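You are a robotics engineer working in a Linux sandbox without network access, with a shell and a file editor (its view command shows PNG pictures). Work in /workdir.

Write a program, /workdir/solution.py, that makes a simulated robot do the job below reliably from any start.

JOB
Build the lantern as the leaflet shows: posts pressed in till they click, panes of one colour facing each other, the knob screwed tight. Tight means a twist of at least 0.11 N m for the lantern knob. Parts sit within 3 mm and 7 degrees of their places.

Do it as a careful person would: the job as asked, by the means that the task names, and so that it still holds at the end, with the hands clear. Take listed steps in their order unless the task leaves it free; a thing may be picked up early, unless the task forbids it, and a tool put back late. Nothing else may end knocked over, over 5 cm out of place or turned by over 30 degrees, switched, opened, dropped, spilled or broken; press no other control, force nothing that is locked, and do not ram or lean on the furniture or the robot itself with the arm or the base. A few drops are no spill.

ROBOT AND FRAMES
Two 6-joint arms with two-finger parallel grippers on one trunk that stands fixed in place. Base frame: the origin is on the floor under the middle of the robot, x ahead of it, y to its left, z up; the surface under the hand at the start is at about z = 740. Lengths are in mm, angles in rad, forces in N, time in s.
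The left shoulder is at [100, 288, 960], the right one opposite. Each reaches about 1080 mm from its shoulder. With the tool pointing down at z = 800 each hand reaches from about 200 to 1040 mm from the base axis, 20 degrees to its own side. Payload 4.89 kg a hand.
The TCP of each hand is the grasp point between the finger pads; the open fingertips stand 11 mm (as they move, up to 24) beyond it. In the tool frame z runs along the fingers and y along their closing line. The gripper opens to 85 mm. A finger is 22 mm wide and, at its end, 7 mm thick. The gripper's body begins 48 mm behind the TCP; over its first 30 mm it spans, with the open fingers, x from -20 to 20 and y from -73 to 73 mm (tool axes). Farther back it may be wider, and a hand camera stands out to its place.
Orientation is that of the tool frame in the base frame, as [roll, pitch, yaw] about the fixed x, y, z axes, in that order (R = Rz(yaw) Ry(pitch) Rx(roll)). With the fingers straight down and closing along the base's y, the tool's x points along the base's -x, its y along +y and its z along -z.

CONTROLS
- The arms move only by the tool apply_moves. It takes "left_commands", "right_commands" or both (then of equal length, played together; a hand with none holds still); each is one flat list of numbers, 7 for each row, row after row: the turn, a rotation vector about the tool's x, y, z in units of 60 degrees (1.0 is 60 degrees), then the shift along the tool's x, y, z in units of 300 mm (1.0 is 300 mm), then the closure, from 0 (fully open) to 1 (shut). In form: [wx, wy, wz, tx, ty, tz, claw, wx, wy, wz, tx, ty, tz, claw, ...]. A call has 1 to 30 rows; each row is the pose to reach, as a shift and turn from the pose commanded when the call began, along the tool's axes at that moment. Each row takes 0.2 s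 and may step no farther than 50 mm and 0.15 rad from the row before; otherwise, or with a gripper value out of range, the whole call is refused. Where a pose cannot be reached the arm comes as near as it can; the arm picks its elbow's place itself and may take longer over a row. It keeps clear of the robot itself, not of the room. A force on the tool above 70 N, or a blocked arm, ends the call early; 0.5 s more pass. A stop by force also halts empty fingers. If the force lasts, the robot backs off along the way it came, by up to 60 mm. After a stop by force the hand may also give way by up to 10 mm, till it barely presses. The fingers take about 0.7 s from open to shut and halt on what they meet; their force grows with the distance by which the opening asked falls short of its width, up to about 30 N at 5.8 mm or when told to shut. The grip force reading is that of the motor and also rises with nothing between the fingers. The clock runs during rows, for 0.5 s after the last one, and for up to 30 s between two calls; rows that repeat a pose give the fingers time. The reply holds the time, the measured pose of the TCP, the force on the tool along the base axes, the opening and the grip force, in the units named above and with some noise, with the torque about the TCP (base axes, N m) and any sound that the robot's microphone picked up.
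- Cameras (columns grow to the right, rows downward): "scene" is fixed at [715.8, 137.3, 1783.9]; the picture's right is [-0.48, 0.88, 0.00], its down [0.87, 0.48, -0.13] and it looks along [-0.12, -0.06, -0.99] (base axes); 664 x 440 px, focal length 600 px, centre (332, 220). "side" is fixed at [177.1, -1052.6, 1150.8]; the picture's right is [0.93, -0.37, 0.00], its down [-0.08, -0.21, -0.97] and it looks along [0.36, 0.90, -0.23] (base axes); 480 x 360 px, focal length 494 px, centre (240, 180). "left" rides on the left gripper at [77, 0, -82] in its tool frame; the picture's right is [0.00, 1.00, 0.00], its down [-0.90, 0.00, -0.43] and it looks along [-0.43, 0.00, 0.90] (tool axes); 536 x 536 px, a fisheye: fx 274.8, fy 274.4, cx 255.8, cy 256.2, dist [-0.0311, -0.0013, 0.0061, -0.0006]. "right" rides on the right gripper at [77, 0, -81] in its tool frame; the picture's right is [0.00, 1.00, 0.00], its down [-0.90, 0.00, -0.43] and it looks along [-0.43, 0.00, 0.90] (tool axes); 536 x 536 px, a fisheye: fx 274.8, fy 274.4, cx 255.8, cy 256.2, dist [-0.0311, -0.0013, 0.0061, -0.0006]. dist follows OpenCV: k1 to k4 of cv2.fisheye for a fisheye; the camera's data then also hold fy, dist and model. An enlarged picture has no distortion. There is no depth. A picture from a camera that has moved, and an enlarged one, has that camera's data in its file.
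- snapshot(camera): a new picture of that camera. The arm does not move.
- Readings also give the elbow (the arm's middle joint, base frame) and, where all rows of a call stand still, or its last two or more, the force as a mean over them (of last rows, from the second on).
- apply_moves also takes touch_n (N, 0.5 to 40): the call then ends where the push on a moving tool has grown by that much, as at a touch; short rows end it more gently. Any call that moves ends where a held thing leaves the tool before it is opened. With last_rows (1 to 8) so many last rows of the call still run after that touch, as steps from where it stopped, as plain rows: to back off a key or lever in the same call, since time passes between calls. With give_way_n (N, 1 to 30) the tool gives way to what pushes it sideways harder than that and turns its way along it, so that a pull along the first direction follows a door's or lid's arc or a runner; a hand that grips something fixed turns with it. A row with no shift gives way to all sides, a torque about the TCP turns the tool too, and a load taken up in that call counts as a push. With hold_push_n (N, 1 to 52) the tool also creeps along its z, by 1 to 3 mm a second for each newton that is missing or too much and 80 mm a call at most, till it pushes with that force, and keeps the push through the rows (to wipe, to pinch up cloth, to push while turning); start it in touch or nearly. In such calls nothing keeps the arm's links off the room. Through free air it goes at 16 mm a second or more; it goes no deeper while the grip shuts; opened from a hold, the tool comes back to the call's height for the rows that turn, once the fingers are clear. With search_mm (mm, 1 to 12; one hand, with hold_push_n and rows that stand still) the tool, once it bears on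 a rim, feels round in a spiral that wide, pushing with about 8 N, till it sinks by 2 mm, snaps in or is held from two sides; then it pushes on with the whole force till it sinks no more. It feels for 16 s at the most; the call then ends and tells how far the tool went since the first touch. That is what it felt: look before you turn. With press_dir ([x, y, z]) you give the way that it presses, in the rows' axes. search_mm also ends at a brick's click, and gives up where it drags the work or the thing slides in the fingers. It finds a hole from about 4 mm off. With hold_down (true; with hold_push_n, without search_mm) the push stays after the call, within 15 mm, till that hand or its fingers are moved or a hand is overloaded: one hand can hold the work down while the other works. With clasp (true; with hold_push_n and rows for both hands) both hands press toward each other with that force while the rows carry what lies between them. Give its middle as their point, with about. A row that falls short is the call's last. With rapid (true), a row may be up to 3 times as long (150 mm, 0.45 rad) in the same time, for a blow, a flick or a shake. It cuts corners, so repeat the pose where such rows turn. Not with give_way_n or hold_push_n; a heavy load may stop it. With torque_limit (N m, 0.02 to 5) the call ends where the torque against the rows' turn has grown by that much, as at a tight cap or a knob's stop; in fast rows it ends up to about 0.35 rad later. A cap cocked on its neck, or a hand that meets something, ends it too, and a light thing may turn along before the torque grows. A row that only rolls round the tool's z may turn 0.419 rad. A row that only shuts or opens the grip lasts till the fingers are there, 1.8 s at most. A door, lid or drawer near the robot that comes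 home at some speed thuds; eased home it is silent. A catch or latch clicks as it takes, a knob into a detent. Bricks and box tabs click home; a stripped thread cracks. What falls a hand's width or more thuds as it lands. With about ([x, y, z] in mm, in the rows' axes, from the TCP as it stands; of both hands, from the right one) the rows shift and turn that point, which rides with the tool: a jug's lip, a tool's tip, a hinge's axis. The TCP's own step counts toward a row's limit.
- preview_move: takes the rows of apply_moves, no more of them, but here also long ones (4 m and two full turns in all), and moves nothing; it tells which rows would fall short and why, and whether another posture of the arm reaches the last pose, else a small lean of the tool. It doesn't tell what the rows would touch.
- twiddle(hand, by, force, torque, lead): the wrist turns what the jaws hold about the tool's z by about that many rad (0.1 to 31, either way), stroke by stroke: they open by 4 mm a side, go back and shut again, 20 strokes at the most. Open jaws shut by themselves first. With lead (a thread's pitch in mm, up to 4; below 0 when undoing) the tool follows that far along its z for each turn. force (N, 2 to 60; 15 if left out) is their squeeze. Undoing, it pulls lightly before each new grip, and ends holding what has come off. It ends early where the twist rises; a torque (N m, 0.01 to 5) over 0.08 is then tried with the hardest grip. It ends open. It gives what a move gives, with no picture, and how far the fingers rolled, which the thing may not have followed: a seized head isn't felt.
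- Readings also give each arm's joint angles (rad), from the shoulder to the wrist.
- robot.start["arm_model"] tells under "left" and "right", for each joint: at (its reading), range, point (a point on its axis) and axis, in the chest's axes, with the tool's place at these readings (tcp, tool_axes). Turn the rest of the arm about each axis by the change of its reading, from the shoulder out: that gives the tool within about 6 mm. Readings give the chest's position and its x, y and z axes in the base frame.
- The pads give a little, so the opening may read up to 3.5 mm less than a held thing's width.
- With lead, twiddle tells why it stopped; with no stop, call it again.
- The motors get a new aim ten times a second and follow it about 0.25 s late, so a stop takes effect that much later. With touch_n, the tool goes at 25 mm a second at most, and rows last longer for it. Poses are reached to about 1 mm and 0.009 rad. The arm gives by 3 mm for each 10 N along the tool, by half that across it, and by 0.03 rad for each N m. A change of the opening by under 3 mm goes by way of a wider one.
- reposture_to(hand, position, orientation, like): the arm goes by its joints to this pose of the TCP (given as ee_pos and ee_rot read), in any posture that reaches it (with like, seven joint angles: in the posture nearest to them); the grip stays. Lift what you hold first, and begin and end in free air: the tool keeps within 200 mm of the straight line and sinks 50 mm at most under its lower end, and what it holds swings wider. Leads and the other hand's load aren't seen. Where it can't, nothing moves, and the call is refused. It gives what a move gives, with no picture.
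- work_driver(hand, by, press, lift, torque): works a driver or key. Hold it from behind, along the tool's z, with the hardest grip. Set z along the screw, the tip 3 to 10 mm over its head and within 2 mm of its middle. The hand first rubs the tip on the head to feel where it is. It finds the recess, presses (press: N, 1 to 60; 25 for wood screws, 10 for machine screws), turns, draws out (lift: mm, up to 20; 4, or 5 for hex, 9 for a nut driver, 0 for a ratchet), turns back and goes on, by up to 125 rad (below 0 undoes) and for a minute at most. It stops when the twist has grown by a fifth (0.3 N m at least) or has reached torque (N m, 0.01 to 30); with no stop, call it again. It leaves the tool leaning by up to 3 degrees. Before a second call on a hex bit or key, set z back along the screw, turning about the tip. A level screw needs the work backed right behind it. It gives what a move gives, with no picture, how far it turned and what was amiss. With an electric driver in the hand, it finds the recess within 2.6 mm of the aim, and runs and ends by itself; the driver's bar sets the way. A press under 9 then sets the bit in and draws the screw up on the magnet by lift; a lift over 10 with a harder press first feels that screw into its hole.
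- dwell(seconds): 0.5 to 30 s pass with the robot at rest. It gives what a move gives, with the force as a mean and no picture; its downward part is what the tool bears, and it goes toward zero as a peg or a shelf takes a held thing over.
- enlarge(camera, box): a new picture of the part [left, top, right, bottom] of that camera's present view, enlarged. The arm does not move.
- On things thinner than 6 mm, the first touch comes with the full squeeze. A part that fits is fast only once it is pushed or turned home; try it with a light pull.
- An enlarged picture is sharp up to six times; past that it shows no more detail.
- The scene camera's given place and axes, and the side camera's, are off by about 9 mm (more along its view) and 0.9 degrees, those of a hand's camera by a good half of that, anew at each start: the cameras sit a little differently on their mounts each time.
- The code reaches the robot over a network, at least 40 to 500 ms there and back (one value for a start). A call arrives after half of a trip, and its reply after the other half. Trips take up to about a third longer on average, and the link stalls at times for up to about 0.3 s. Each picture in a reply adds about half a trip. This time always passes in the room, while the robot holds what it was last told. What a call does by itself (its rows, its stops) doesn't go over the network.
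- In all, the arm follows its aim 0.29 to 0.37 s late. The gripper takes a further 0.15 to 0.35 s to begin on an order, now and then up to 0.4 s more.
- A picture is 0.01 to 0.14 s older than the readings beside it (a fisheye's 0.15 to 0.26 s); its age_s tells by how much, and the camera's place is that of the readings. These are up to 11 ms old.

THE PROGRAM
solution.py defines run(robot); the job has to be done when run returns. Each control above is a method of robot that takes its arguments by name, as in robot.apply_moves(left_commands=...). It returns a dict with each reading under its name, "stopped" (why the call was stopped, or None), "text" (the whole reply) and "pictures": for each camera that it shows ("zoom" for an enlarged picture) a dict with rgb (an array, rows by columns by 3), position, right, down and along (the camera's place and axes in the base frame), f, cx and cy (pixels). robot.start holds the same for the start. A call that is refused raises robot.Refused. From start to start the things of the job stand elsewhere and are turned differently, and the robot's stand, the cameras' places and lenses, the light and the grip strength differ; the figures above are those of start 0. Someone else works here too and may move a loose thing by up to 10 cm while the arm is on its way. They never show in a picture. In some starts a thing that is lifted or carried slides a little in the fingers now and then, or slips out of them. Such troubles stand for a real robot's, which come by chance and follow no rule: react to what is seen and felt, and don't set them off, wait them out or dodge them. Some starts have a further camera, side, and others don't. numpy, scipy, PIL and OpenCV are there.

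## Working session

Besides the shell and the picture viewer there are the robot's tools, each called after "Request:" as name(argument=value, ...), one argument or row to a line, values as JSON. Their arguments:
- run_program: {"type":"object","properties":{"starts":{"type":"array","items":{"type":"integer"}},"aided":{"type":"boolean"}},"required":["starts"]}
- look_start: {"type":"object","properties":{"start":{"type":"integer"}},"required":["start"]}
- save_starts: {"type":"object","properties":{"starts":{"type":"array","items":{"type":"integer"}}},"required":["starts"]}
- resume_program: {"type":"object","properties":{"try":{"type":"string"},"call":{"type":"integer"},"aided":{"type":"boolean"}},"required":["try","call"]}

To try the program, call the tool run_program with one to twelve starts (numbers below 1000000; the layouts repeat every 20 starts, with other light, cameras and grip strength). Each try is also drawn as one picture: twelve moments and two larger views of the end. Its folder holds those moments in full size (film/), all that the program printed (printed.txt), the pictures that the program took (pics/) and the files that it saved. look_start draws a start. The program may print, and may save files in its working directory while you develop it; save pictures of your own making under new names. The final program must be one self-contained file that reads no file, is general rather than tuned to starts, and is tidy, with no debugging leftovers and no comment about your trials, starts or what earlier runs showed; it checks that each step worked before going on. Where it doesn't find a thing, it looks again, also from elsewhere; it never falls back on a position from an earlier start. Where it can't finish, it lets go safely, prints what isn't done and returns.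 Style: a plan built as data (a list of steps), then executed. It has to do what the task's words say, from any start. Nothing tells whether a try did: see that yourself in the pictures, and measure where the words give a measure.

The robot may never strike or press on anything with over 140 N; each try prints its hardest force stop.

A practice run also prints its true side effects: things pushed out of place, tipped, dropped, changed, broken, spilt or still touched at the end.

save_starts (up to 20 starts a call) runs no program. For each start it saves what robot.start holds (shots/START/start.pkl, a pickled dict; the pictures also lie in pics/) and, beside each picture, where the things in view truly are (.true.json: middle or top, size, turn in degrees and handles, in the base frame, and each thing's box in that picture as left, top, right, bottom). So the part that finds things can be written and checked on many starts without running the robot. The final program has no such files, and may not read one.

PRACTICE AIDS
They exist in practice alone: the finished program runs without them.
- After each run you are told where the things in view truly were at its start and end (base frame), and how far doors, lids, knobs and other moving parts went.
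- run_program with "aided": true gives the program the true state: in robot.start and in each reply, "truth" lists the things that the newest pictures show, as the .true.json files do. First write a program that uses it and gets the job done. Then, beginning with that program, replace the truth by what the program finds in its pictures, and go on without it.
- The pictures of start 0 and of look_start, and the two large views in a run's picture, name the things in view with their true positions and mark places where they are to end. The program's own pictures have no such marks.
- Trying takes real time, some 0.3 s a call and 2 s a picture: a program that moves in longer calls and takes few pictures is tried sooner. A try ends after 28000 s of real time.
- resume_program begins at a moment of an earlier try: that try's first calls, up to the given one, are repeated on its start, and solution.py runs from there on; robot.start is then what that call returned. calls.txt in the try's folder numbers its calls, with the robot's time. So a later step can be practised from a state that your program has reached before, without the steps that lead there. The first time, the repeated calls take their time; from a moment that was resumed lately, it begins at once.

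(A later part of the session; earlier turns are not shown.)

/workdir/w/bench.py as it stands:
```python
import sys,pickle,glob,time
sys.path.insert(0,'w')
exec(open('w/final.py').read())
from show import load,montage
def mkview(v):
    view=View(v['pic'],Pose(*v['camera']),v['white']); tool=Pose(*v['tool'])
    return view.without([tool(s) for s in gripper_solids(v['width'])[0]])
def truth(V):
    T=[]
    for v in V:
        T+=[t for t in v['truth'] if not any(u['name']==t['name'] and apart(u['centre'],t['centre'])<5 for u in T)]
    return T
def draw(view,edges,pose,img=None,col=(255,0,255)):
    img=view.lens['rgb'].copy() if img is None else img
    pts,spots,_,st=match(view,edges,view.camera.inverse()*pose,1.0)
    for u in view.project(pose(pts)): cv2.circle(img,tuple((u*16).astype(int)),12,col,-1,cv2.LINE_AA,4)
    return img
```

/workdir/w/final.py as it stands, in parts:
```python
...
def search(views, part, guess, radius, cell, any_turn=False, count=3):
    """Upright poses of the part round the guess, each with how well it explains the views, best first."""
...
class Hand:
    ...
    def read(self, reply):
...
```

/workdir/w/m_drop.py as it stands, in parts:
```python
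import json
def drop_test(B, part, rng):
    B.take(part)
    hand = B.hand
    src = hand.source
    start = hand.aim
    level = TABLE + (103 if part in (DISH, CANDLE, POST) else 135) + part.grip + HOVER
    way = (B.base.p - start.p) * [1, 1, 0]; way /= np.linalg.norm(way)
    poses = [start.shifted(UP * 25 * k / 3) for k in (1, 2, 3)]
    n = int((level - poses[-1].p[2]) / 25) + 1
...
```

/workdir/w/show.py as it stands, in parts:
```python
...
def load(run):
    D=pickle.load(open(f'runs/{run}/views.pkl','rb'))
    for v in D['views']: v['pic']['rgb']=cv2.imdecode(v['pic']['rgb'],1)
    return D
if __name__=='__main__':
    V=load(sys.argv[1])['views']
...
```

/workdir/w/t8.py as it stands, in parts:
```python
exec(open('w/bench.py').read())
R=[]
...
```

Request:
run_program(
  starts=[0,1,2,3,4,5,6,7,8,9],
  aided=true,
)

```text
start 0: the program ran to its end; ended at 435 s after 296 calls; force stops 0; side effects: lantern knob was dropped, not set down; lantern post was dropped, not set down; lantern dish was dropped, not set down; picture: runs/021_start0/film.png
truly, at the start (base frame, mm): lantern base middle [663.0, 15.0, 755.0], turned -5.0 degrees; candle dish middle [485.0, 212.0, 748.0], turned -102.0 degrees; beeswax candle middle [478.0, 70.0, 769.0], turned -143.0 degrees; orange pane middle [602.0, 303.0, 794.0], turned -77.0 degrees; orange pane middle [691.0, 324.0, 794.0], turned -77.0 degrees; green pane middle [646.0, 314.0, 794.0], turned -77.0 degrees; green pane middle [736.0, 335.0, 794.0], turned -77.0 degrees; lantern frame middle [648.0, -160.0, 746.0], turned -25.0 degrees; lantern hood middle [482.0, -75.0, 769.0], turned 62.0 degrees; lantern post middle [612.0, 152.0, 806.0], turned -82.0 degrees; lantern post middle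 [658.0, 158.0, 806.0], turned -82.0 degrees; lantern post middle [703.0, 165.0, 806.0], turned -82.0 degrees; lantern post middle [749.0, 171.0, 806.0], turned -82.0 degrees; lantern knob middle [731.0, -291.0, 754.0], turned 136.0 degrees; pane holder middle [669.0, 319.0, 752.0], turned 13.0 degrees; post holder middle [680.0, 162.0, 748.0], turned 8.0 degrees
truly, at the end (base frame, mm): lantern base middle [663.0, 15.0, 755.0], turned -5.0 degrees; candle dish middle [485.0, 211.0, 748.0], turned -107.0 degrees; beeswax candle middle [487.0, 70.0, 769.0], turned -144.0 degrees; orange pane middle [625.0, 310.0, 805.0], turned -77.0 degrees; orange pane middle [691.0, 325.0, 794.0], turned -77.0 degrees; green pane middle [648.0, 314.0, 794.0], turned -77.0 degrees; green pane middle [736.0, 335.0, 803.0], turned -77.0 degrees; lantern frame middle [648.0, -160.0, 746.0], turned -25.0 degrees; lantern hood middle [481.0, -75.0, 769.0], turned 62.0 degrees; lantern post middle [569.0, 121.0, 748.0], turned 87.0 degrees; lantern post middle [669.0, 157.0, 808.0], turned -82.0 degrees; lantern post middle [703.0, 165.0, 806.0], turned -82.0 degrees; lantern post middle [748.0, 171.0, 806.0], turned -82.0 degrees; lantern knob middle [713.0, -341.0, 754.0], turned 161.0 degrees; carousel vane middle [538.0, -373.0, 763.0], turned 90.0 degrees; carousel vane middle [586.0, -373.0, 763.0], turned 90.0 degrees
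DROP knob 8 13 [ 732. -291.  740.] (array([-19., -50.]), 14.0, 'tilt', 180, 'yaw', 161.0, [740.0, 768.0])
DROP dish 7 12 [485. 212. 740.] (array([-0., -1.]), 8.0, 'tilt', 0, 'yaw', -107.0, [740.0, 756.0])
DROP candle 6 11 [479.  69. 740.] (array([8., 1.]), 29.0, 'tilt', 0, 'yaw', -144.0, [740.0, 799.0])
DROP hood 7 12 [482. -76. 740.] (array([-1.,  1.]), 29.0, 'tilt', 0, 'yaw', 62.0, [740.0, 798.0])
DROP post 6 11 [612. 151. 747.] (array([-43., -30.]), 8.0, 'tilt', 90, 'yaw', 87.0, [740.0, 756.0])
DROP post 6 11 [658. 158. 747.] (array([11., -1.]), 68.0, 'tilt', 13, 'yaw', -82.0, [748.0, 868.0])
DROP orange pane 5 10 [602. 303. 745.] (array([23.,  6.]), 65.0, 'tilt', 31, 'yaw', -77.0, [763.0, 848.0])
DROP green pane 7 12 [736. 334. 745.] (array([-1.,  3.]), 54.0, 'tilt', 0, 'yaw', -76.0, [745.0, 843.0])
drop orange pane: the fingers met something on the way to the orange pane
DROP green pane 8 13 [735. 336. 745.] (array([ 1., -1.]), 63.0, 'tilt', 15, 'yaw', -77.0, [744.0, 862.0])
The lantern is built.

start 1: the program ran to its end; ended at 516 s after 253 calls; force stops 0; side effects: lantern post was dropped, not set down; lantern candle was dropped, not set down; lantern hood was dropped, not set down; picture: runs/021_start1/film.png
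truly, at the start (base frame, mm): lantern base middle [598.0, 111.0, 755.0], turned 77.0 degrees; candle dish middle [741.0, 114.0, 748.0], turned 38.0 degrees; beeswax candle middle [466.0, 155.0, 769.0], turned -125.0 degrees; orange pane middle [545.0, 396.0, 794.0], turned -104.0 degrees; orange pane middle [634.0, 374.0, 794.0], turned -104.0 degrees; green pane middle [589.0, 385.0, 794.0], turned -104.0 degrees; green pane middle [679.0, 363.0, 794.0], turned -104.0 degrees; lantern frame middle [751.0, -125.0, 746.0], turned 69.0 degrees; lantern hood middle [496.0, -81.0, 769.0], turned -120.0 degrees; lantern post middle [508.0, 257.0, 806.0], turned -99.0 degrees; lantern post middle [554.0, 250.0, 806.0], turned -99.0 degrees; lantern post middle [599.0, 242.0, 806.0], turned -99.0 degrees; lantern post middle [645.0, 235.0, 806.0], turned -99.0 degrees; lantern knob middle [486.0, -216.0, 754.0], turned -50.0 degrees; pane holder middle [612.0, 380.0, 752.0], turned -14.0 degrees; post holder middle [577.0, 246.0, 748.0], turned -9.0 degrees
truly, at the end (base frame, mm): lantern base middle [598.0, 111.0, 755.0], turned 77.0 degrees; candle dish middle [740.0, 116.0, 748.0], turned 32.0 degrees; beeswax candle middle [474.0, 146.0, 760.0], turned -103.0 degrees; orange pane middle [494.0, 410.0, 756.0], turned -103.0 degrees; orange pane middle [659.0, 369.0, 805.0], turned -104.0 degrees; green pane middle [627.0, 375.0, 793.0], turned -104.0 degrees; green pane middle [681.0, 363.0, 794.0], turned -104.0 degrees; lantern frame middle [751.0, -125.0, 746.0], turned 69.0 degrees; lantern hood middle [498.0, -84.0, 769.0], turned -122.0 degrees; lantern post middle [508.0, 257.0, 806.0], turned -99.0 degrees; lantern post middle [554.0, 250.0, 806.0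], turned -97.0 degrees; lantern post middle [600.0, 242.0, 806.0], turned -99.0 degrees; lantern post middle [645.0, 235.0, 806.0], turned -99.0 degrees; lantern knob middle [486.0, -216.0, 754.0], turned -66.0 degrees; carousel vane middle [538.0, -323.0, 763.0], turned 90.0 degrees; carousel vane middle [586.0, -323.0, 763.0], turned 90.0 degrees
DROP knob 4 9 [ 486. -216.  740.] (array([-0., -0.]), 14.0, 'tilt', 0, 'yaw', -66.0, [740.0, 768.0])
DROP dish 6 11 [740. 114. 740.] (array([0., 2.]), 8.0, 'tilt', 0, 'yaw', 32.0, [740.0, 756.0])
DROP candle 8 13 [466. 155. 740.] (array([ 8., -9.]), 20.0, 'tilt', 90, 'yaw', -103.0, [737.0, 783.0])
DROP hood 8 13 [496. -81. 740.] (array([ 2., -3.]), 29.0, 'tilt', 0, 'yaw', -122.0, [740.0, 798.0])
DROP post 5 10 [508. 258. 747.] (array([-0., -1.]), 66.0, 'tilt', 0, 'yaw', -99.0, [747.0, 866.0])
DROP post 7 12 [553. 250. 747.] (array([1., 0.]), 66.0, 'tilt', 0, 'yaw', -97.0, [747.0, 866.0])
DROP orange pane 7 12 [633. 375. 745.] (array([25., -6.]), 65.0, 'tilt', 31, 'yaw', -104.0, [763.0, 848.0])
DROP green pane 6 11 [589. 386. 745.] (array([ 36., -10.]), 53.0, 'tilt', 54, 'yaw', -104.0, [763.0, 824.0])
DROP orange pane 5 10 [543. 397. 745.] (array([-49.,  14.]), 17.0, 'tilt', 108, 'yaw', -103.0, [740.0, 773.0])
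drop green pane: the fingers met something on the way to the green pane
The lantern is built.

start 2: the program ran to its end; ended at 418 s after 283 calls; force stops 0; side effects: lantern post was dropped, not set down; lantern candle was dropped, not set down; lantern post was dropped, not set down; lantern dish was dropped, not set down; picture: runs/021_start2/film.png
truly, at the start (base frame, mm): lantern base middle [668.0, 35.0, 755.0], turned -81.0 degrees; candle dish middle [804.0, 66.0, 748.0], turned 45.0 degrees; beeswax candle middle [515.0, 170.0, 769.0], turned 65.0 degrees; orange pane middle [610.0, 309.0, 794.0], turned -74.0 degrees; orange pane middle [699.0, 335.0, 794.0], turned -74.0 degrees; green pane middle [654.0, 322.0, 794.0], turned -74.0 degrees; green pane middle [743.0, 348.0, 794.0], turned -74.0 degrees; lantern frame middle [752.0, -195.0, 746.0], turned -116.0 degrees; lantern hood middle [537.0, -122.0, 769.0], turned 86.0 degrees; lantern post middle [664.0, 163.0, 806.0], turned -96.0 degrees; lantern post middle [710.0, 159.0, 806.0], turned -96.0 degrees; lantern post middle [756.0, 154.0, 806.0], turned -96.0 degrees; lantern post middle [801.0, 149.0, 806.0], turned -96.0 degrees; lantern knob middle [557.0, 33.0, 754.0], turned -3.0 degrees; pane holder middle [677.0, 329.0, 752.0], turned 16.0 degrees; carousel vane middle [634.0, -373.0, 763.0], turned 90.0 degrees
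truly, at the end (base frame, mm): lantern base middle [668.0, 35.0, 755.0], turned -81.0 degrees; candle dish middle [793.0, 58.0, 748.0], turned 48.0 degrees; beeswax candle middle [515.0, 169.0, 769.0], turned 55.0 degrees; orange pane middle [609.0, 306.0, 794.0], turned -74.0 degrees; orange pane middle [662.0, 322.0, 793.0], turned -74.0 degrees; green pane middle [631.0, 313.0, 806.0], turned -74.0 degrees; green pane middle [788.0, 324.0, 760.0], turned -74.0 degrees; lantern frame middle [752.0, -195.0, 746.0], turned -116.0 degrees; lantern hood middle [538.0, -123.0, 769.0], turned 86.0 degrees; lantern post middle [648.0, 88.0, 775.0], turned -81.0 degrees; lantern post middle [700.0, 180.0, 764.0], turned 84.0 degrees; lantern post middle [756.0, 154.0, 806.0], turned -96.0 degrees; lantern post middle [801.0, 149.0, 806.0], turned -96.0 degrees; lantern knob middle [558.0, 31.0, 754.0], turned -17.0 degrees; carousel vane middle [538.0, -373.0, 763.0], turned 90.0 degrees; carousel vane middle [586.0, -373.0, 763.0], turned 90.0 degrees
DROP knob 4 9 [558.  33. 740.] (array([ 0., -2.]), 14.0, 'tilt', 0, 'yaw', -17.0, [740.0, 768.0])
DROP dish 8 13 [803.  66. 740.] (array([-10.,  -8.]), 8.0, 'tilt', 0, 'yaw', 48.0, [740.0, 756.0])
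DROP candle 7 12 [516. 170. 740.] (array([-1., -1.]), 29.0, 'tilt', 0, 'yaw', 55.0, [740.0, 799.0])
DROP hood 6 11 [ 538. -122.  740.] (array([ 0., -1.]), 29.0, 'tilt', 0, 'yaw', 86.0, [740.0, 798.0])
DROP post 8 12 [664. 164. 747.] (array([-16., -76.]), 35.0, 'tilt', 83, 'yaw', -81.0, [760.0, 791.0])
DROP post 8 12 [710. 159. 747.] (array([-10.,  21.]), 24.0, 'tilt', 109, 'yaw', 84.0, [736.0, 791.0])
DROP orange pane 7 12 [610. 309. 745.] (array([ 1., -2.]), 54.0, 'tilt', 0, 'yaw', -74.0, [745.0, 843.0])
DROP green pane 9 14 [655. 322. 745.] (array([-24.,  -9.]), 66.0, 'tilt', 31, 'yaw', -74.0, [762.0, 849.0])
DROP orange pane 9 14 [699. 335. 745.] (array([-37., -13.]), 53.0, 'tilt', 54, 'yaw', -74.0, [763.0, 824.0])
DROP green pane 10 14 [743. 347. 745.] (array([ 45., -23.]), 20.0, 'tilt', 112, 'yaw', -74.0, [740.0, 780.0])
The lantern is built.

start 3: the program ran to its end; ended at 497 s after 314 calls; force stops 0; side effects: lantern knob was dropped, not set down; lantern hood was dropped, not set down; lantern post was dropped, not set down; picture: runs/021_start3/film.png
truly, at the start (base frame, mm): lantern base middle [729.0, 74.0, 755.0], turned 25.0 degrees; candle dish middle [564.0, 122.0, 748.0], turned -12.0 degrees; beeswax candle middle [484.0, 169.0, 769.0], turned 112.0 degrees; orange pane middle [597.0, 326.0, 794.0], turned -54.0 degrees; orange pane middle [672.0, 380.0, 794.0], turned -54.0 degrees; green pane middle [634.0, 353.0, 794.0], turned -54.0 degrees; green pane middle [709.0, 406.0, 794.0], turned -54.0 degrees; lantern frame middle [669.0, -185.0, 746.0], turned 98.0 degrees; lantern hood middle [496.0, -24.0, 769.0], turned -15.0 degrees; lantern post middle [599.0, 234.0, 806.0], turned -90.0 degrees; lantern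 post middle [645.0, 234.0, 806.0], turned -90.0 degrees; lantern post middle [691.0, 234.0, 806.0], turned -90.0 degrees; lantern post middle [737.0, 234.0, 806.0], turned -90.0 degrees; lantern knob middle [497.0, -178.0, 754.0], turned 142.0 degrees; pane holder middle [653.0, 366.0, 752.0], turned 36.0 degrees; carousel vane middle [538.0, -323.0, 763.0], turned 90.0 degrees
truly, at the end (base frame, mm): lantern base middle [729.0, 74.0, 755.0], turned 25.0 degrees; candle dish middle [564.0, 122.0, 748.0], turned -7.0 degrees; beeswax candle middle [490.0, 170.0, 769.0], turned 109.0 degrees; orange pane middle [594.0, 326.0, 794.0], turned -55.0 degrees; orange pane middle [641.0, 357.0, 793.0], turned -55.0 degrees; green pane middle [614.0, 338.0, 805.0], turned -55.0 degrees; green pane middle [747.0, 435.0, 757.0], turned -54.0 degrees; lantern frame middle [669.0, -185.0, 746.0], turned 98.0 degrees; lantern hood middle [441.0, 17.0, 769.0], turned -58.0 degrees; lantern post middle [646.0, 132.0, 748.0], turned -116.0 degrees; lantern post middle [645.0, 234.0, 806.0], turned -89.0 degrees; lantern post middle [691.0, 234.0, 806.0], turned -90.0 degrees; lantern post middle [737.0, 234.0, 806.0], turned -90.0 degrees; lantern knob middle [437.0, -241.0, 754.0], turned 122.0 degrees; carousel vane middle [538.0, -323.0, 763.0], turned 90.0 degrees; carousel vane middle [586.0, -323.0, 763.0], turned 90.0 degrees
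DROP knob 8 13 [ 497. -178.  740.] (array([-60., -63.]), 14.0, 'tilt', 90, 'yaw', 122.0, [735.0, 772.0])
drop knob: the left hand cannot reach [ 497. -311.  940.]
DROP dish 6 11 [564. 122. 740.] (array([ 0., -0.]), 8.0, 'tilt', 0, 'yaw', -7.0, [740.0, 756.0])
DROP candle 4 9 [483. 169. 740.] (array([7., 1.]), 29.0, 'tilt', 0, 'yaw', 109.0, [740.0, 799.0])
DROP hood 10 14 [496. -24. 740.] (array([-55.,  41.]), 29.0, 'tilt', 0, 'yaw', -58.0, [740.0, 798.0])
DROP post 8 12 [598. 235. 747.] (array([  48., -103.]), 8.0, 'tilt', 90, 'yaw', -116.0, [740.0, 756.0])
DROP post 6 11 [644. 234. 747.] (array([ 1., -0.]), 66.0, 'tilt', 0, 'yaw', -89.0, [747.0, 866.0])
DROP orange pane 8 13 [597. 326. 745.] (array([-1.,  2.]), 54.0, 'tilt', 0, 'yaw', -55.0, [745.0, 843.0])
DROP green pane 5 10 [634. 353. 745.] (array([-20., -14.]), 65.0, 'tilt', 31, 'yaw', -54.0, [762.0, 848.0])
DROP orange pane 6 11 [671. 380. 745.] (array([-30., -23.]), 53.0, 'tilt', 54, 'yaw', -55.0, [763.0, 824.0])
DROP green pane 9 14 [709. 406. 745.] (array([38., 29.]), 17.0, 'tilt', 109, 'yaw', -54.0, [740.0, 775.0])
The lantern is built.

start 4: the program ran to its end; ended at 489 s after 308 calls; force stops 0; side effects: none; picture: runs/021_start4/film.png
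truly, at the start (base frame, mm): lantern base middle [690.0, -14.0, 755.0], turned 24.0 degrees; candle dish middle [462.0, 166.0, 748.0], turned -145.0 degrees; beeswax candle middle [445.0, -170.0, 769.0], turned 143.0 degrees; orange pane middle [566.0, 220.0, 794.0], turned -53.0 degrees; orange pane middle [640.0, 276.0, 794.0], turned -53.0 degrees; green pane middle [603.0, 248.0, 794.0], turned -53.0 degrees; green pane middle [677.0, 303.0, 794.0], turned -53.0 degrees; lantern frame middle [719.0, -234.0, 746.0], turned 85.0 degrees; lantern hood middle [561.0, -196.0, 769.0], turned 53.0 degrees; lantern post middle [549.0, 125.0, 806.0], turned -90.0 degrees; lantern post middle [595.0, 125.0, 806.0], turned -90.0 degrees; lantern post middle [641.0, 125.0, 806.0], turned -90.0 degrees; lantern post middle [687.0, 125.0, 806.0], turned -90.0 degrees; lantern knob middle [466.0, 50.0, 754.0], turned -153.0 degrees; pane holder middle [621.0, 262.0, 752.0], turned 37.0 degrees; carousel vane middle [584.0, -423.0, 763.0], turned 90.0 degrees
truly, at the end (base frame, mm): lantern base middle [690.0, -14.0, 755.0], turned 24.0 degrees; candle dish middle [494.0, 140.0, 748.0], turned -149.0 degrees; beeswax candle middle [448.0, -194.0, 769.0], turned 147.0 degrees; orange pane middle [594.0, 238.0, 793.0], turned -53.0 degrees; orange pane middle [637.0, 274.0, 794.0], turned -53.0 degrees; green pane middle [618.0, 260.0, 805.0], turned -53.0 degrees; green pane middle [672.0, 300.0, 794.0], turned -53.0 degrees; lantern frame middle [719.0, -234.0, 746.0], turned 85.0 degrees; lantern hood middle [588.0, -224.0, 769.0], turned 61.0 degrees; lantern post middle [549.0, 126.0, 806.0], turned -90.0 degrees; lantern post middle [595.0, 125.0, 806.0], turned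 -90.0 degrees; lantern post middle [641.0, 125.0, 806.0], turned -90.0 degrees; lantern post middle [687.0, 125.0, 806.0], turned -90.0 degrees; lantern knob middle [467.0, 50.0, 754.0], turned -136.0 degrees; carousel vane middle [488.0, -423.0, 763.0], turned 90.0 degrees; carousel vane middle [536.0, -423.0, 763.0], turned 90.0 degrees
DROP knob 6 11 [467.  50. 740.] (array([-0., -0.]), 14.0, 'tilt', 0, 'yaw', -136.0, [740.0, 768.0])
DROP dish 9 13 [463. 166. 740.] (array([ 31., -26.]), 8.0, 'tilt', 0, 'yaw', -149.0, [740.0, 756.0])
DROP candle 6 11 [ 446. -170.  740.] (array([  2., -24.]), 29.0, 'tilt', 0, 'yaw', 147.0, [740.0, 799.0])
DROP hood 7 12 [ 562. -196.  740.] (array([ 26., -28.]), 29.0, 'tilt', 0, 'yaw', 61.0, [740.0, 798.0])
DROP post 6 11 [550. 124. 747.] (array([-1.,  1.]), 66.0, 'tilt', 0, 'yaw', -90.0, [747.0, 866.0])
DROP post 5 10 [596. 124. 747.] (array([-1.,  1.]), 66.0, 'tilt', 0, 'yaw', -90.0, [747.0, 866.0])
DROP orange pane 8 13 [567. 219. 745.] (array([-1., -0.]), 54.0, 'tilt', 0, 'yaw', -53.0, [745.0, 843.0])
DROP green pane 9 14 [603. 247. 745.] (array([18., 16.]), 65.0, 'tilt', 31, 'yaw', -53.0, [762.0, 848.0])
DROP orange pane 7 12 [566. 218. 745.] (array([31., 23.]), 53.0, 'tilt', 54, 'yaw', -53.0, [763.0, 824.0])
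drop green pane: the fingers met something on the way to the green pane
The lantern is built.

start 5: the program ran to its end; ended at 369 s after 243 calls; force stops 0; side effects: none; picture: runs/021_start5/film.png
truly, at the start (base frame, mm): lantern base middle [627.0, 36.0, 755.0], turned 56.0 degrees; candle dish middle [385.0, 124.0, 748.0], turned -89.0 degrees; beeswax candle middle [407.0, -282.0, 769.0], turned -101.0 degrees; orange pane middle [383.0, 317.0, 794.0], turned -90.0 degrees; orange pane middle [475.0, 318.0, 794.0], turned -90.0 degrees; green pane middle [429.0, 318.0, 794.0], turned -90.0 degrees; green pane middle [521.0, 318.0, 794.0], turned -90.0 degrees; lantern frame middle [632.0, -232.0, 746.0], turned 87.0 degrees; lantern hood middle [476.0, -128.0, 769.0], turned -121.0 degrees; lantern post middle [551.0, 201.0, 806.0], turned -97.0 degrees; lantern post middle [597.0, 195.0, 806.0], turned -97.0 degrees; lantern post middle [643.0, 190.0, 806.0], turned -97.0 degrees; lantern post middle [688.0, 184.0, 806.0], turned -97.0 degrees; lantern knob middle [575.0, -99.0, 754.0], turned -33.0 degrees; pane holder middle [452.0, 318.0, 752.0], turned 0.0 degrees; lantern leaflet middle [876.0, -28.0, 873.0], turned -90.0 degrees
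truly, at the end (base frame, mm): lantern base middle [627.0, 36.0, 755.0], turned 56.0 degrees; candle dish middle [386.0, 125.0, 748.0], turned -91.0 degrees; beeswax candle middle [414.0, -294.0, 769.0], turned -92.0 degrees; orange pane middle [379.0, 317.0, 794.0], turned -90.0 degrees; orange pane middle [447.0, 317.0, 805.0], turned -90.0 degrees; green pane middle [423.0, 318.0, 794.0], turned -90.0 degrees; green pane middle [518.0, 318.0, 794.0], turned -90.0 degrees; lantern frame middle [632.0, -232.0, 746.0], turned 87.0 degrees; lantern hood middle [479.0, -128.0, 769.0], turned -120.0 degrees; lantern post middle [576.0, 260.0, 757.0], turned 138.0 degrees; lantern post middle [511.0, 131.0, 749.0], turned 71.0 degrees; lantern post middle [643.0, 190.0, 806.0], turned -97.0 degrees; lantern post middle [688.0, 184.0, 806.0], turned -97.0 degrees; lantern knob middle [576.0, -101.0, 754.0], turned -34.0 degrees; carousel vane middle [486.0, -373.0, 763.0], turned 90.0 degrees; carousel vane middle [438.0, -373.0, 763.0], turned 90.0 degrees
DROP knob 6 11 [ 578. -100.  740.] (array([-2., -1.]), 14.0, 'tilt', 0, 'yaw', -34.0, [740.0, 768.0])
DROP dish 6 11 [386. 124. 740.] (array([0., 1.]), 8.0, 'tilt', 0, 'yaw', -91.0, [740.0, 756.0])
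DROP candle 4 9 [ 409. -283.  740.] (array([  5., -11.]), 29.0, 'tilt', 0, 'yaw', -92.0, [740.0, 799.0])
drop candle: the left hand cannot reach [ 466. -348.  940.]
DROP hood 5 10 [ 477. -129.  740.] (array([2., 1.]), 29.0, 'tilt', 0, 'yaw', -120.0, [740.0, 798.0])
DROP post 7 12 [553. 200. 747.] (array([23., 60.]), 17.0, 'tilt', 97, 'yaw', 138.0, [739.0, 775.0])
DROP post 8 12 [598. 194. 747.] (array([-87., -63.]), 9.0, 'tilt', 91, 'yaw', 71.0, [740.0, 758.0])
DROP orange pane 6 11 [474. 318. 745.] (array([-24.,  -1.]), 65.0, 'tilt', 31, 'yaw', -90.0, [762.0, 848.0])
drop green pane: the fingers met something on the way to the green pane
drop orange pane: the fingers met something on the way to the orange pane
drop green pane: the fingers met something on the way to the green pane
The lantern is built.

start 6: the program ran to its end; ended at 413 s after 270 calls; force stops 0; side effects: lantern dish was dropped, not set down; lantern hood was dropped, not set down; lantern post was dropped, not set down; picture: runs/021_start6/film.png
truly, at the start (base frame, mm): lantern base middle [654.0, -55.0, 755.0], turned -177.0 degrees; candle dish middle [595.0, -212.0, 748.0], turned -81.0 degrees; beeswax candle middle [380.0, 206.0, 769.0], turned -133.0 degrees; orange pane middle [515.0, 229.0, 794.0], turned -87.0 degrees; orange pane middle [607.0, 234.0, 794.0], turned -87.0 degrees; green pane middle [561.0, 232.0, 794.0], turned -87.0 degrees; green pane middle [652.0, 237.0, 794.0], turned -87.0 degrees; lantern frame middle [496.0, -28.0, 746.0], turned -172.0 degrees; lantern hood middle [455.0, -202.0, 769.0], turned 118.0 degrees; lantern post middle [403.0, 108.0, 806.0], turned -80.0 degrees; lantern post middle [448.0, 116.0, 806.0], turned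 -80.0 degrees; lantern post middle [494.0, 123.0, 806.0], turned -80.0 degrees; lantern post middle [539.0, 131.0, 806.0], turned -80.0 degrees; lantern knob middle [341.0, -281.0, 754.0], turned -68.0 degrees; pane holder middle [584.0, 233.0, 752.0], turned 3.0 degrees; post holder middle [471.0, 119.0, 748.0], turned 10.0 degrees
truly, at the end (base frame, mm): lantern base middle [654.0, -55.0, 755.0], turned -177.0 degrees; candle dish middle [595.0, -205.0, 748.0], turned -71.0 degrees; beeswax candle middle [357.0, 206.0, 769.0], turned -125.0 degrees; orange pane middle [548.0, 231.0, 793.0], turned -87.0 degrees; orange pane middle [604.0, 234.0, 794.0], turned -87.0 degrees; green pane middle [581.0, 232.0, 805.0], turned -87.0 degrees; green pane middle [648.0, 236.0, 794.0], turned -87.0 degrees; lantern frame middle [496.0, -28.0, 746.0], turned -172.0 degrees; lantern hood middle [453.0, -203.0, 769.0], turned 117.0 degrees; lantern post middle [404.0, 108.0, 806.0], turned -81.0 degrees; lantern post middle [449.0, 116.0, 806.0], turned -80.0 degrees; lantern post middle [494.0, 124.0, 806.0], turned -80.0 degrees; lantern post middle [539.0, 131.0, 806.0], turned -80.0 degrees; lantern knob middle [338.0, -221.0, 754.0], turned 70.0 degrees; carousel vane middle [486.0, -423.0, 763.0], turned 90.0 degrees; carousel vane middle [438.0, -423.0, 763.0], turned 90.0 degrees
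DROP knob 5 10 [ 344. -281.  740.] (array([-6., 60.]), 14.0, 'tilt', 180, 'yaw', 70.0, [740.0, 768.0])
DROP dish 8 13 [ 597. -212.  740.] (array([-2.,  7.]), 8.0, 'tilt', 0, 'yaw', -71.0, [740.0, 756.0])
DROP candle 6 11 [382. 207. 740.] (array([-25.,  -1.]), 29.0, 'tilt', 0, 'yaw', -125.0, [740.0, 799.0])
DROP hood 8 13 [ 456. -202.  740.] (array([-3., -1.]), 29.0, 'tilt', 0, 'yaw', 117.0, [740.0, 798.0])
DROP post 6 11 [405. 108. 747.] (array([-2., -0.]), 66.0, 'tilt', 0, 'yaw', -81.0, [747.0, 866.0])
DROP post 6 11 [450. 116. 747.] (array([-1.,  0.]), 66.0, 'tilt', 0, 'yaw', -80.0, [747.0, 866.0])
DROP orange pane 4 9 [606. 234. 745.] (array([-1.,  0.]), 54.0, 'tilt', 2, 'yaw', -87.0, [745.0, 843.0])
DROP green pane 6 11 [560. 231. 745.] (array([25.,  1.]), 65.0, 'tilt', 31, 'yaw', -87.0, [763.0, 848.0])
DROP orange pane 8 13 [515. 228. 745.] (array([38.,  3.]), 53.0, 'tilt', 54, 'yaw', -87.0, [763.0, 824.0])
drop green pane: the green pane is not between the fingers
The lantern is built.

start 7: the program ran to its end; ended at 431 s after 299 calls; force stops 0; side effects: lantern post was dropped, not set down; lantern candle was dropped, not set down; lantern post was dropped, not set down; lantern knob was dropped, not set down; picture: runs/021_start7/film.png
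truly, at the start (base frame, mm): lantern base middle [339.0, 250.0, 755.0], turned 96.0 degrees; candle dish middle [530.0, -56.0, 748.0], turned 59.0 degrees; beeswax candle middle [374.0, -62.0, 769.0], turned -47.0 degrees; orange pane middle [476.0, 218.0, 794.0], turned -80.0 degrees; orange pane middle [566.0, 235.0, 794.0], turned -80.0 degrees; green pane middle [521.0, 227.0, 794.0], turned -80.0 degrees; green pane middle [611.0, 243.0, 794.0], turned -80.0 degrees; lantern frame middle [617.0, -223.0, 746.0], turned 166.0 degrees; lantern hood middle [367.0, -174.0, 769.0], turned -61.0 degrees; lantern post middle [505.0, 70.0, 806.0], turned -74.0 degrees; lantern post middle [549.0, 83.0, 806.0], turned -74.0 degrees; lantern post middle [593.0, 96.0, 806.0], turned -74.0 degrees; lantern post middle [637.0, 109.0, 806.0], turned -74.0 degrees; lantern knob middle [477.0, -248.0, 754.0], turned 29.0 degrees; post holder middle [571.0, 90.0, 748.0], turned 16.0 degrees; lantern leaflet middle [831.0, -8.0, 873.0], turned -89.0 degrees
truly, at the end (base frame, mm): lantern base middle [339.0, 250.0, 755.0], turned 96.0 degrees; candle dish middle [529.0, -56.0, 748.0], turned 59.0 degrees; beeswax candle middle [353.0, -41.0, 769.0], turned -53.0 degrees; orange pane middle [476.0, 218.0, 794.0], turned -80.0 degrees; orange pane middle [520.0, 232.0, 814.0], turned -80.0 degrees; green pane middle [519.0, 226.0, 794.0], turned -80.0 degrees; green pane middle [568.0, 236.0, 783.0], turned -80.0 degrees; lantern frame middle [617.0, -223.0, 746.0], turned 166.0 degrees; lantern hood middle [376.0, -171.0, 769.0], turned -62.0 degrees; lantern post middle [505.0, 69.0, 806.0], turned -70.0 degrees; lantern post middle [513.0, 107.0, 799.0], turned -73.0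 degrees; lantern post middle [593.0, 96.0, 806.0], turned -74.0 degrees; lantern post middle [637.0, 109.0, 806.0], turned -73.0 degrees; lantern knob middle [468.0, -217.0, 754.0], turned 47.0 degrees; carousel vane middle [484.0, -423.0, 763.0], turned 90.0 degrees; carousel vane middle [436.0, -423.0, 763.0], turned 90.0 degrees
DROP knob 10 14 [ 478. -248.  740.] (array([-10.,  31.]), 14.0, 'tilt', 0, 'yaw', 47.0, [740.0, 768.0])
DROP dish 4 9 [530. -55. 740.] (array([-1., -1.]), 8.0, 'tilt', 0, 'yaw', 59.0, [740.0, 756.0])
DROP candle 9 13 [374. -63. 740.] (array([-21.,  22.]), 29.0, 'tilt', 0, 'yaw', -53.0, [740.0, 799.0])
DROP hood 4 9 [ 367. -175.  740.] (array([9., 4.]), 29.0, 'tilt', 0, 'yaw', -62.0, [740.0, 798.0])
DROP post 6 11 [505.  70. 747.] (array([ 0., -1.]), 66.0, 'tilt', 0, 'yaw', -70.0, [747.0, 866.0])
DROP post 8 12 [548.  83. 747.] (array([-35.,  24.]), 59.0, 'tilt', 0, 'yaw', -73.0, [740.0, 859.0])
DROP orange pane 10 14 [567. 236. 745.] (array([-39.,  -2.]), 72.0, 'tilt', 17, 'yaw', -80.0, [765.0, 860.0])
DROP green pane 7 12 [611. 243. 745.] (array([-40.,  -6.]), 48.0, 'tilt', 61, 'yaw', -80.0, [763.0, 813.0])
drop orange pane: the fingers met something on the way to the orange pane
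drop green pane: the fingers met something on the way to the green pane
The lantern is built.

start 8: the program ran to its end; ended at 697 s after 385 calls; force stops 0; side effects: lantern post was dropped, not set down; lantern dish was dropped, not set down; lantern knob was dropped, not set down; picture: runs/021_start8/film.png
truly, at the start (base frame, mm): lantern base middle [633.0, 23.0, 755.0], turned 103.0 degrees; candle dish middle [590.0, -157.0, 748.0], turned 99.0 degrees; beeswax candle middle [767.0, 122.0, 769.0], turned 135.0 degrees; orange pane middle [527.0, 274.0, 794.0], turned -85.0 degrees; orange pane middle [619.0, 282.0, 794.0], turned -85.0 degrees; green pane middle [573.0, 278.0, 794.0], turned -85.0 degrees; green pane middle [665.0, 286.0, 794.0], turned -85.0 degrees; lantern frame middle [730.0, -187.0, 746.0], turned 147.0 degrees; lantern hood middle [487.0, -43.0, 769.0], turned -12.0 degrees; lantern post middle [556.0, 175.0, 806.0], turned -99.0 degrees; lantern post middle [601.0, 168.0, 806.0], turned -99.0 degrees; lantern post middle [647.0, 161.0, 806.0], turned -99.0 degrees; lantern post middle [692.0, 154.0, 806.0], turned -99.0 degrees; lantern knob middle [467.0, -247.0, 754.0], turned 10.0 degrees; pane holder middle [596.0, 280.0, 752.0], turned 5.0 degrees; carousel vane middle [538.0, -373.0, 763.0], turned 90.0 degrees
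truly, at the end (base frame, mm): lantern base middle [633.0, 23.0, 755.0], turned 103.0 degrees; candle dish middle [588.0, -142.0, 748.0], turned 100.0 degrees; beeswax candle middle [824.0, 136.0, 769.0], turned 133.0 degrees; orange pane middle [527.0, 275.0, 794.0], turned -85.0 degrees; orange pane middle [645.0, 284.0, 805.0], turned -85.0 degrees; green pane middle [550.0, 277.0, 805.0], turned -85.0 degrees; green pane middle [668.0, 286.0, 794.0], turned -85.0 degrees; lantern frame middle [730.0, -187.0, 746.0], turned 147.0 degrees; lantern hood middle [477.0, -28.0, 769.0], turned -10.0 degrees; lantern post middle [556.0, 176.0, 806.0], turned -99.0 degrees; lantern post middle [601.0, 169.0, 806.0], turned -99.0 degrees; lantern post middle [646.0, 161.0, 806.0], turned -99.0 degrees; lantern post middle [692.0, 154.0, 806.0], turned -99.0 degrees; lantern knob middle [465.0, -246.0, 754.0], turned 18.0 degrees; carousel vane middle [538.0, -373.0, 763.0], turned 90.0 degrees; carousel vane middle [586.0, -373.0, 763.0], turned 90.0 degrees
DROP knob 8 13 [ 469. -247.  740.] (array([-4.,  1.]), 14.0, 'tilt', 0, 'yaw', 18.0, [740.0, 768.0])
DROP dish 8 13 [ 591. -157.  740.] (array([-3., 15.]), 8.0, 'tilt', 0, 'yaw', 100.0, [740.0, 756.0])
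drop candle: the candle is not between the fingers
DROP hood 4 9 [487. -44. 740.] (array([-10.,  16.]), 29.0, 'tilt', 0, 'yaw', -10.0, [740.0, 798.0])
DROP post 5 10 [556. 175. 747.] (array([0., 1.]), 66.0, 'tilt', 0, 'yaw', -99.0, [747.0, 866.0])
DROP post 7 12 [601. 167. 747.] (array([0., 2.]), 66.0, 'tilt', 0, 'yaw', -99.0, [747.0, 866.0])
DROP orange pane 9 14 [618. 283. 745.] (array([26.,  1.]), 65.0, 'tilt', 31, 'yaw', -85.0, [762.0, 848.0])
DROP green pane 6 11 [573. 278. 745.] (array([-24.,  -2.]), 65.0, 'tilt', 31, 'yaw', -85.0, [762.0, 848.0])
drop orange pane: the orange pane is not in sight
drop green pane: the fingers met something on the way to the green pane
The lantern is built.

start 9: the program ran to its end; ended at 485 s after 329 calls; force stops 0; side effects: lantern post was dropped, not set down; lantern candle was dropped, not set down; lantern post was dropped, not set down; lantern knob was dropped, not set down; picture: runs/021_start9/film.png
truly, at the start (base frame, mm): lantern base middle [511.0, 41.0, 755.0], turned -81.0 degrees; candle dish middle [693.0, 220.0, 748.0], turned 28.0 degrees; beeswax candle middle [454.0, -193.0, 769.0], turned 118.0 degrees; orange pane middle [421.0, 316.0, 794.0], turned -86.0 degrees; orange pane middle [513.0, 322.0, 794.0], turned -86.0 degrees; green pane middle [467.0, 319.0, 794.0], turned -86.0 degrees; green pane middle [559.0, 325.0, 794.0], turned -86.0 degrees; lantern frame middle [603.0, -191.0, 746.0], turned 119.0 degrees; lantern hood middle [665.0, 109.0, 769.0], turned -75.0 degrees; lantern post middle [373.0, 157.0, 806.0], turned -88.0 degrees; lantern post middle [419.0, 158.0, 806.0], turned -88.0 degrees; lantern post middle [465.0, 159.0, 806.0], turned -88.0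 degrees; lantern post middle [511.0, 161.0, 806.0], turned -88.0 degrees; lantern knob middle [682.0, 13.0, 754.0], turned -74.0 degrees; pane holder middle [490.0, 321.0, 752.0], turned 4.0 degrees; post holder middle [442.0, 159.0, 748.0], turned 2.0 degrees
truly, at the end (base frame, mm): lantern base middle [511.0, 41.0, 755.0], turned -81.0 degrees; candle dish middle [694.0, 219.0, 748.0], turned 32.0 degrees; beeswax candle middle [455.0, -194.0, 769.0], turned 120.0 degrees; orange pane middle [419.0, 316.0, 794.0], turned -86.0 degrees; orange pane middle [474.0, 322.0, 793.0], turned -86.0 degrees; green pane middle [442.0, 318.0, 805.0], turned -86.0 degrees; green pane middle [609.0, 330.0, 757.0], turned -86.0 degrees; lantern frame middle [603.0, -191.0, 746.0], turned 119.0 degrees; lantern hood middle [668.0, 93.0, 769.0], turned -86.0 degrees; lantern post middle [373.0, 157.0, 806.0], turned -86.0 degrees; lantern post middle [463.0, 102.0, 774.0], turned -142.0 degrees; lantern post middle [465.0, 159.0, 806.0], turned -88.0 degrees; lantern post middle [511.0, 161.0, 806.0], turned -88.0 degrees; lantern knob middle [686.0, 14.0, 754.0], turned -63.0 degrees; carousel vane middle [486.0, -373.0, 763.0], turned 90.0 degrees; carousel vane middle [438.0, -373.0, 763.0], turned 90.0 degrees
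DROP knob 8 13 [684.  16. 740.] (array([ 2., -2.]), 14.0, 'tilt', 0, 'yaw', -63.0, [740.0, 768.0])
DROP dish 5 10 [692. 220. 740.] (array([ 2., -1.]), 8.0, 'tilt', 0, 'yaw', 32.0, [740.0, 756.0])
DROP candle 7 12 [ 454. -193.  740.] (array([ 1., -1.]), 29.0, 'tilt', 0, 'yaw', 120.0, [740.0, 799.0])
DROP hood 6 11 [665. 110. 740.] (array([  3., -17.]), 29.0, 'tilt', 0, 'yaw', -86.0, [740.0, 798.0])
DROP post 7 12 [373. 157. 747.] (array([-0.,  0.]), 66.0, 'tilt', 0, 'yaw', -86.0, [747.0, 866.0])
DROP post 8 12 [419. 158. 747.] (array([ 44., -56.]), 34.0, 'tilt', 79, 'yaw', -142.0, [753.0, 794.0])
DROP orange pane 9 14 [513. 323. 745.] (array([-0.,  2.]), 54.0, 'tilt', 0, 'yaw', -86.0, [745.0, 843.0])
DROP green pane 7 12 [467. 319. 745.] (array([-25.,  -1.]), 65.0, 'tilt', 31, 'yaw', -86.0, [763.0, 848.0])
DROP orange pane 5 10 [513. 324. 745.] (array([-39.,  -2.]), 53.0, 'tilt', 54, 'yaw', -86.0, [763.0, 824.0])
DROP green pane 5 10 [559. 325. 745.] (array([50.,  5.]), 17.0, 'tilt', 108, 'yaw', -86.0, [740.0, 774.0])
The lantern is built.
```

```bash
cd /workdir; cat w/show.py; cat > w/drops.py <<'EOF'
exec(open('w/bench.py').read())
def drops(run):
    V=load(run); out=[]
    for i,v in enumerate(V):
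        if v['tag']=='drop_test' and V[i-1]['tag']=='lookout': out.append(i)
    lines=[l for l in open(f'runs/{run}/printed.txt') if l.startswith('DROP') and 'None' not in l]
    res=[]
    for i,l in zip(out,lines):
        j=i
        while j<len(V) and V[j]['tag']=='drop_test': j+=1
        res.append((l.strip(),V[i-2:i],V[i:j]))
    return res,len(out),len(lines)
if __name__=='__main__':
    import re
    ims=[]
    for s in range(10):
        r,a,b=drops(f'021_start{s}'); print(s,a,b)
        for l,far,near in r:
            t=int(re.search(r"'tilt', (\d+)",l).group(1))
            if t>5 and (sys.argv[1] in l):
                ims+= [cv2.putText(cv2.resize(near[k]['pic']['rgb'],(250,250),interpolation=cv2.INTER_AREA),f'{s} t{t}',(3,14),0,.5,(255,0,255)) for k in (0,1)][:int(sys.argv[2])]
    ims+=[ims[0]*0]*(-len(ims)%6)
    cv2.imwrite('w/a.png',np.vstack([np.hstack(ims[i:i+6]) for i in range(0,len(ims),6)])[...,::-1])
EOF
python3 w/drops.py "pane" 1
```

```text
import sys,pickle,cv2,numpy as np
def montage(ims,n,size=380,out='w/a.png'):
    o=[]
    for t,im in ims:
        im=cv2.resize(np.ascontiguousarray(im[...,::-1]),(size,size),interpolation=cv2.INTER_AREA); cv2.putText(im,t,(4,14),0,.5,(0,0,255),1); o.append(im)
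    while len(o)%n: o.append(o[0]*0)
    cv2.imwrite(out,np.vstack([np.hstack(o[k:k+n]) for k in range(0,len(o),n)]))
def load(run):
    D=pickle.load(open(f'runs/{run}/views.pkl','rb'))
    for v in D['views']: v['pic']['rgb']=cv2.imdecode(v['pic']['rgb'],1)
    return D
if __name__=='__main__':
    V=load(sys.argv[1])['views']
    if len(sys.argv)<3: print([(i,v['tag']) for i,v in enumerate(V)])
    else: montage([(f"{i} {V[int(i)]['tag']}",V[int(i)]['pic']['rgb']) for i in sys.argv[4:]],int(sys.argv[2]),int(sys.argv[3]))Traceback (most recent call last):
  File "/workdir/w/drops.py", line 17, in <module>
    r,a,b=drops(f'021_start{s}'); print(s,a,b)
          ~~~~~^^^^^^^^^^^^^^^^^
  File "/workdir/w/drops.py", line 5, in drops
    if v['tag']=='drop_test' and V[i-1]['tag']=='lookout': out.append(i)
       ~^^^^^^^
TypeError: string indices must be integers, not 'str'
```

```bash
cd /workdir; sed -i "s/V=load(run); out/V=load(run)['views']; out/" w/drops.py; python3 w/drops.py "pane" 1; cp w/a.png w/b.png; python3 w/drops.py "post" 2 >/dev/null
```

```text
0 9 9
1 9 9
2 10 10
3 10 10
4 9 9
5 7 7
6 9 9
7 8 8
8 7 7
9 10 10
```

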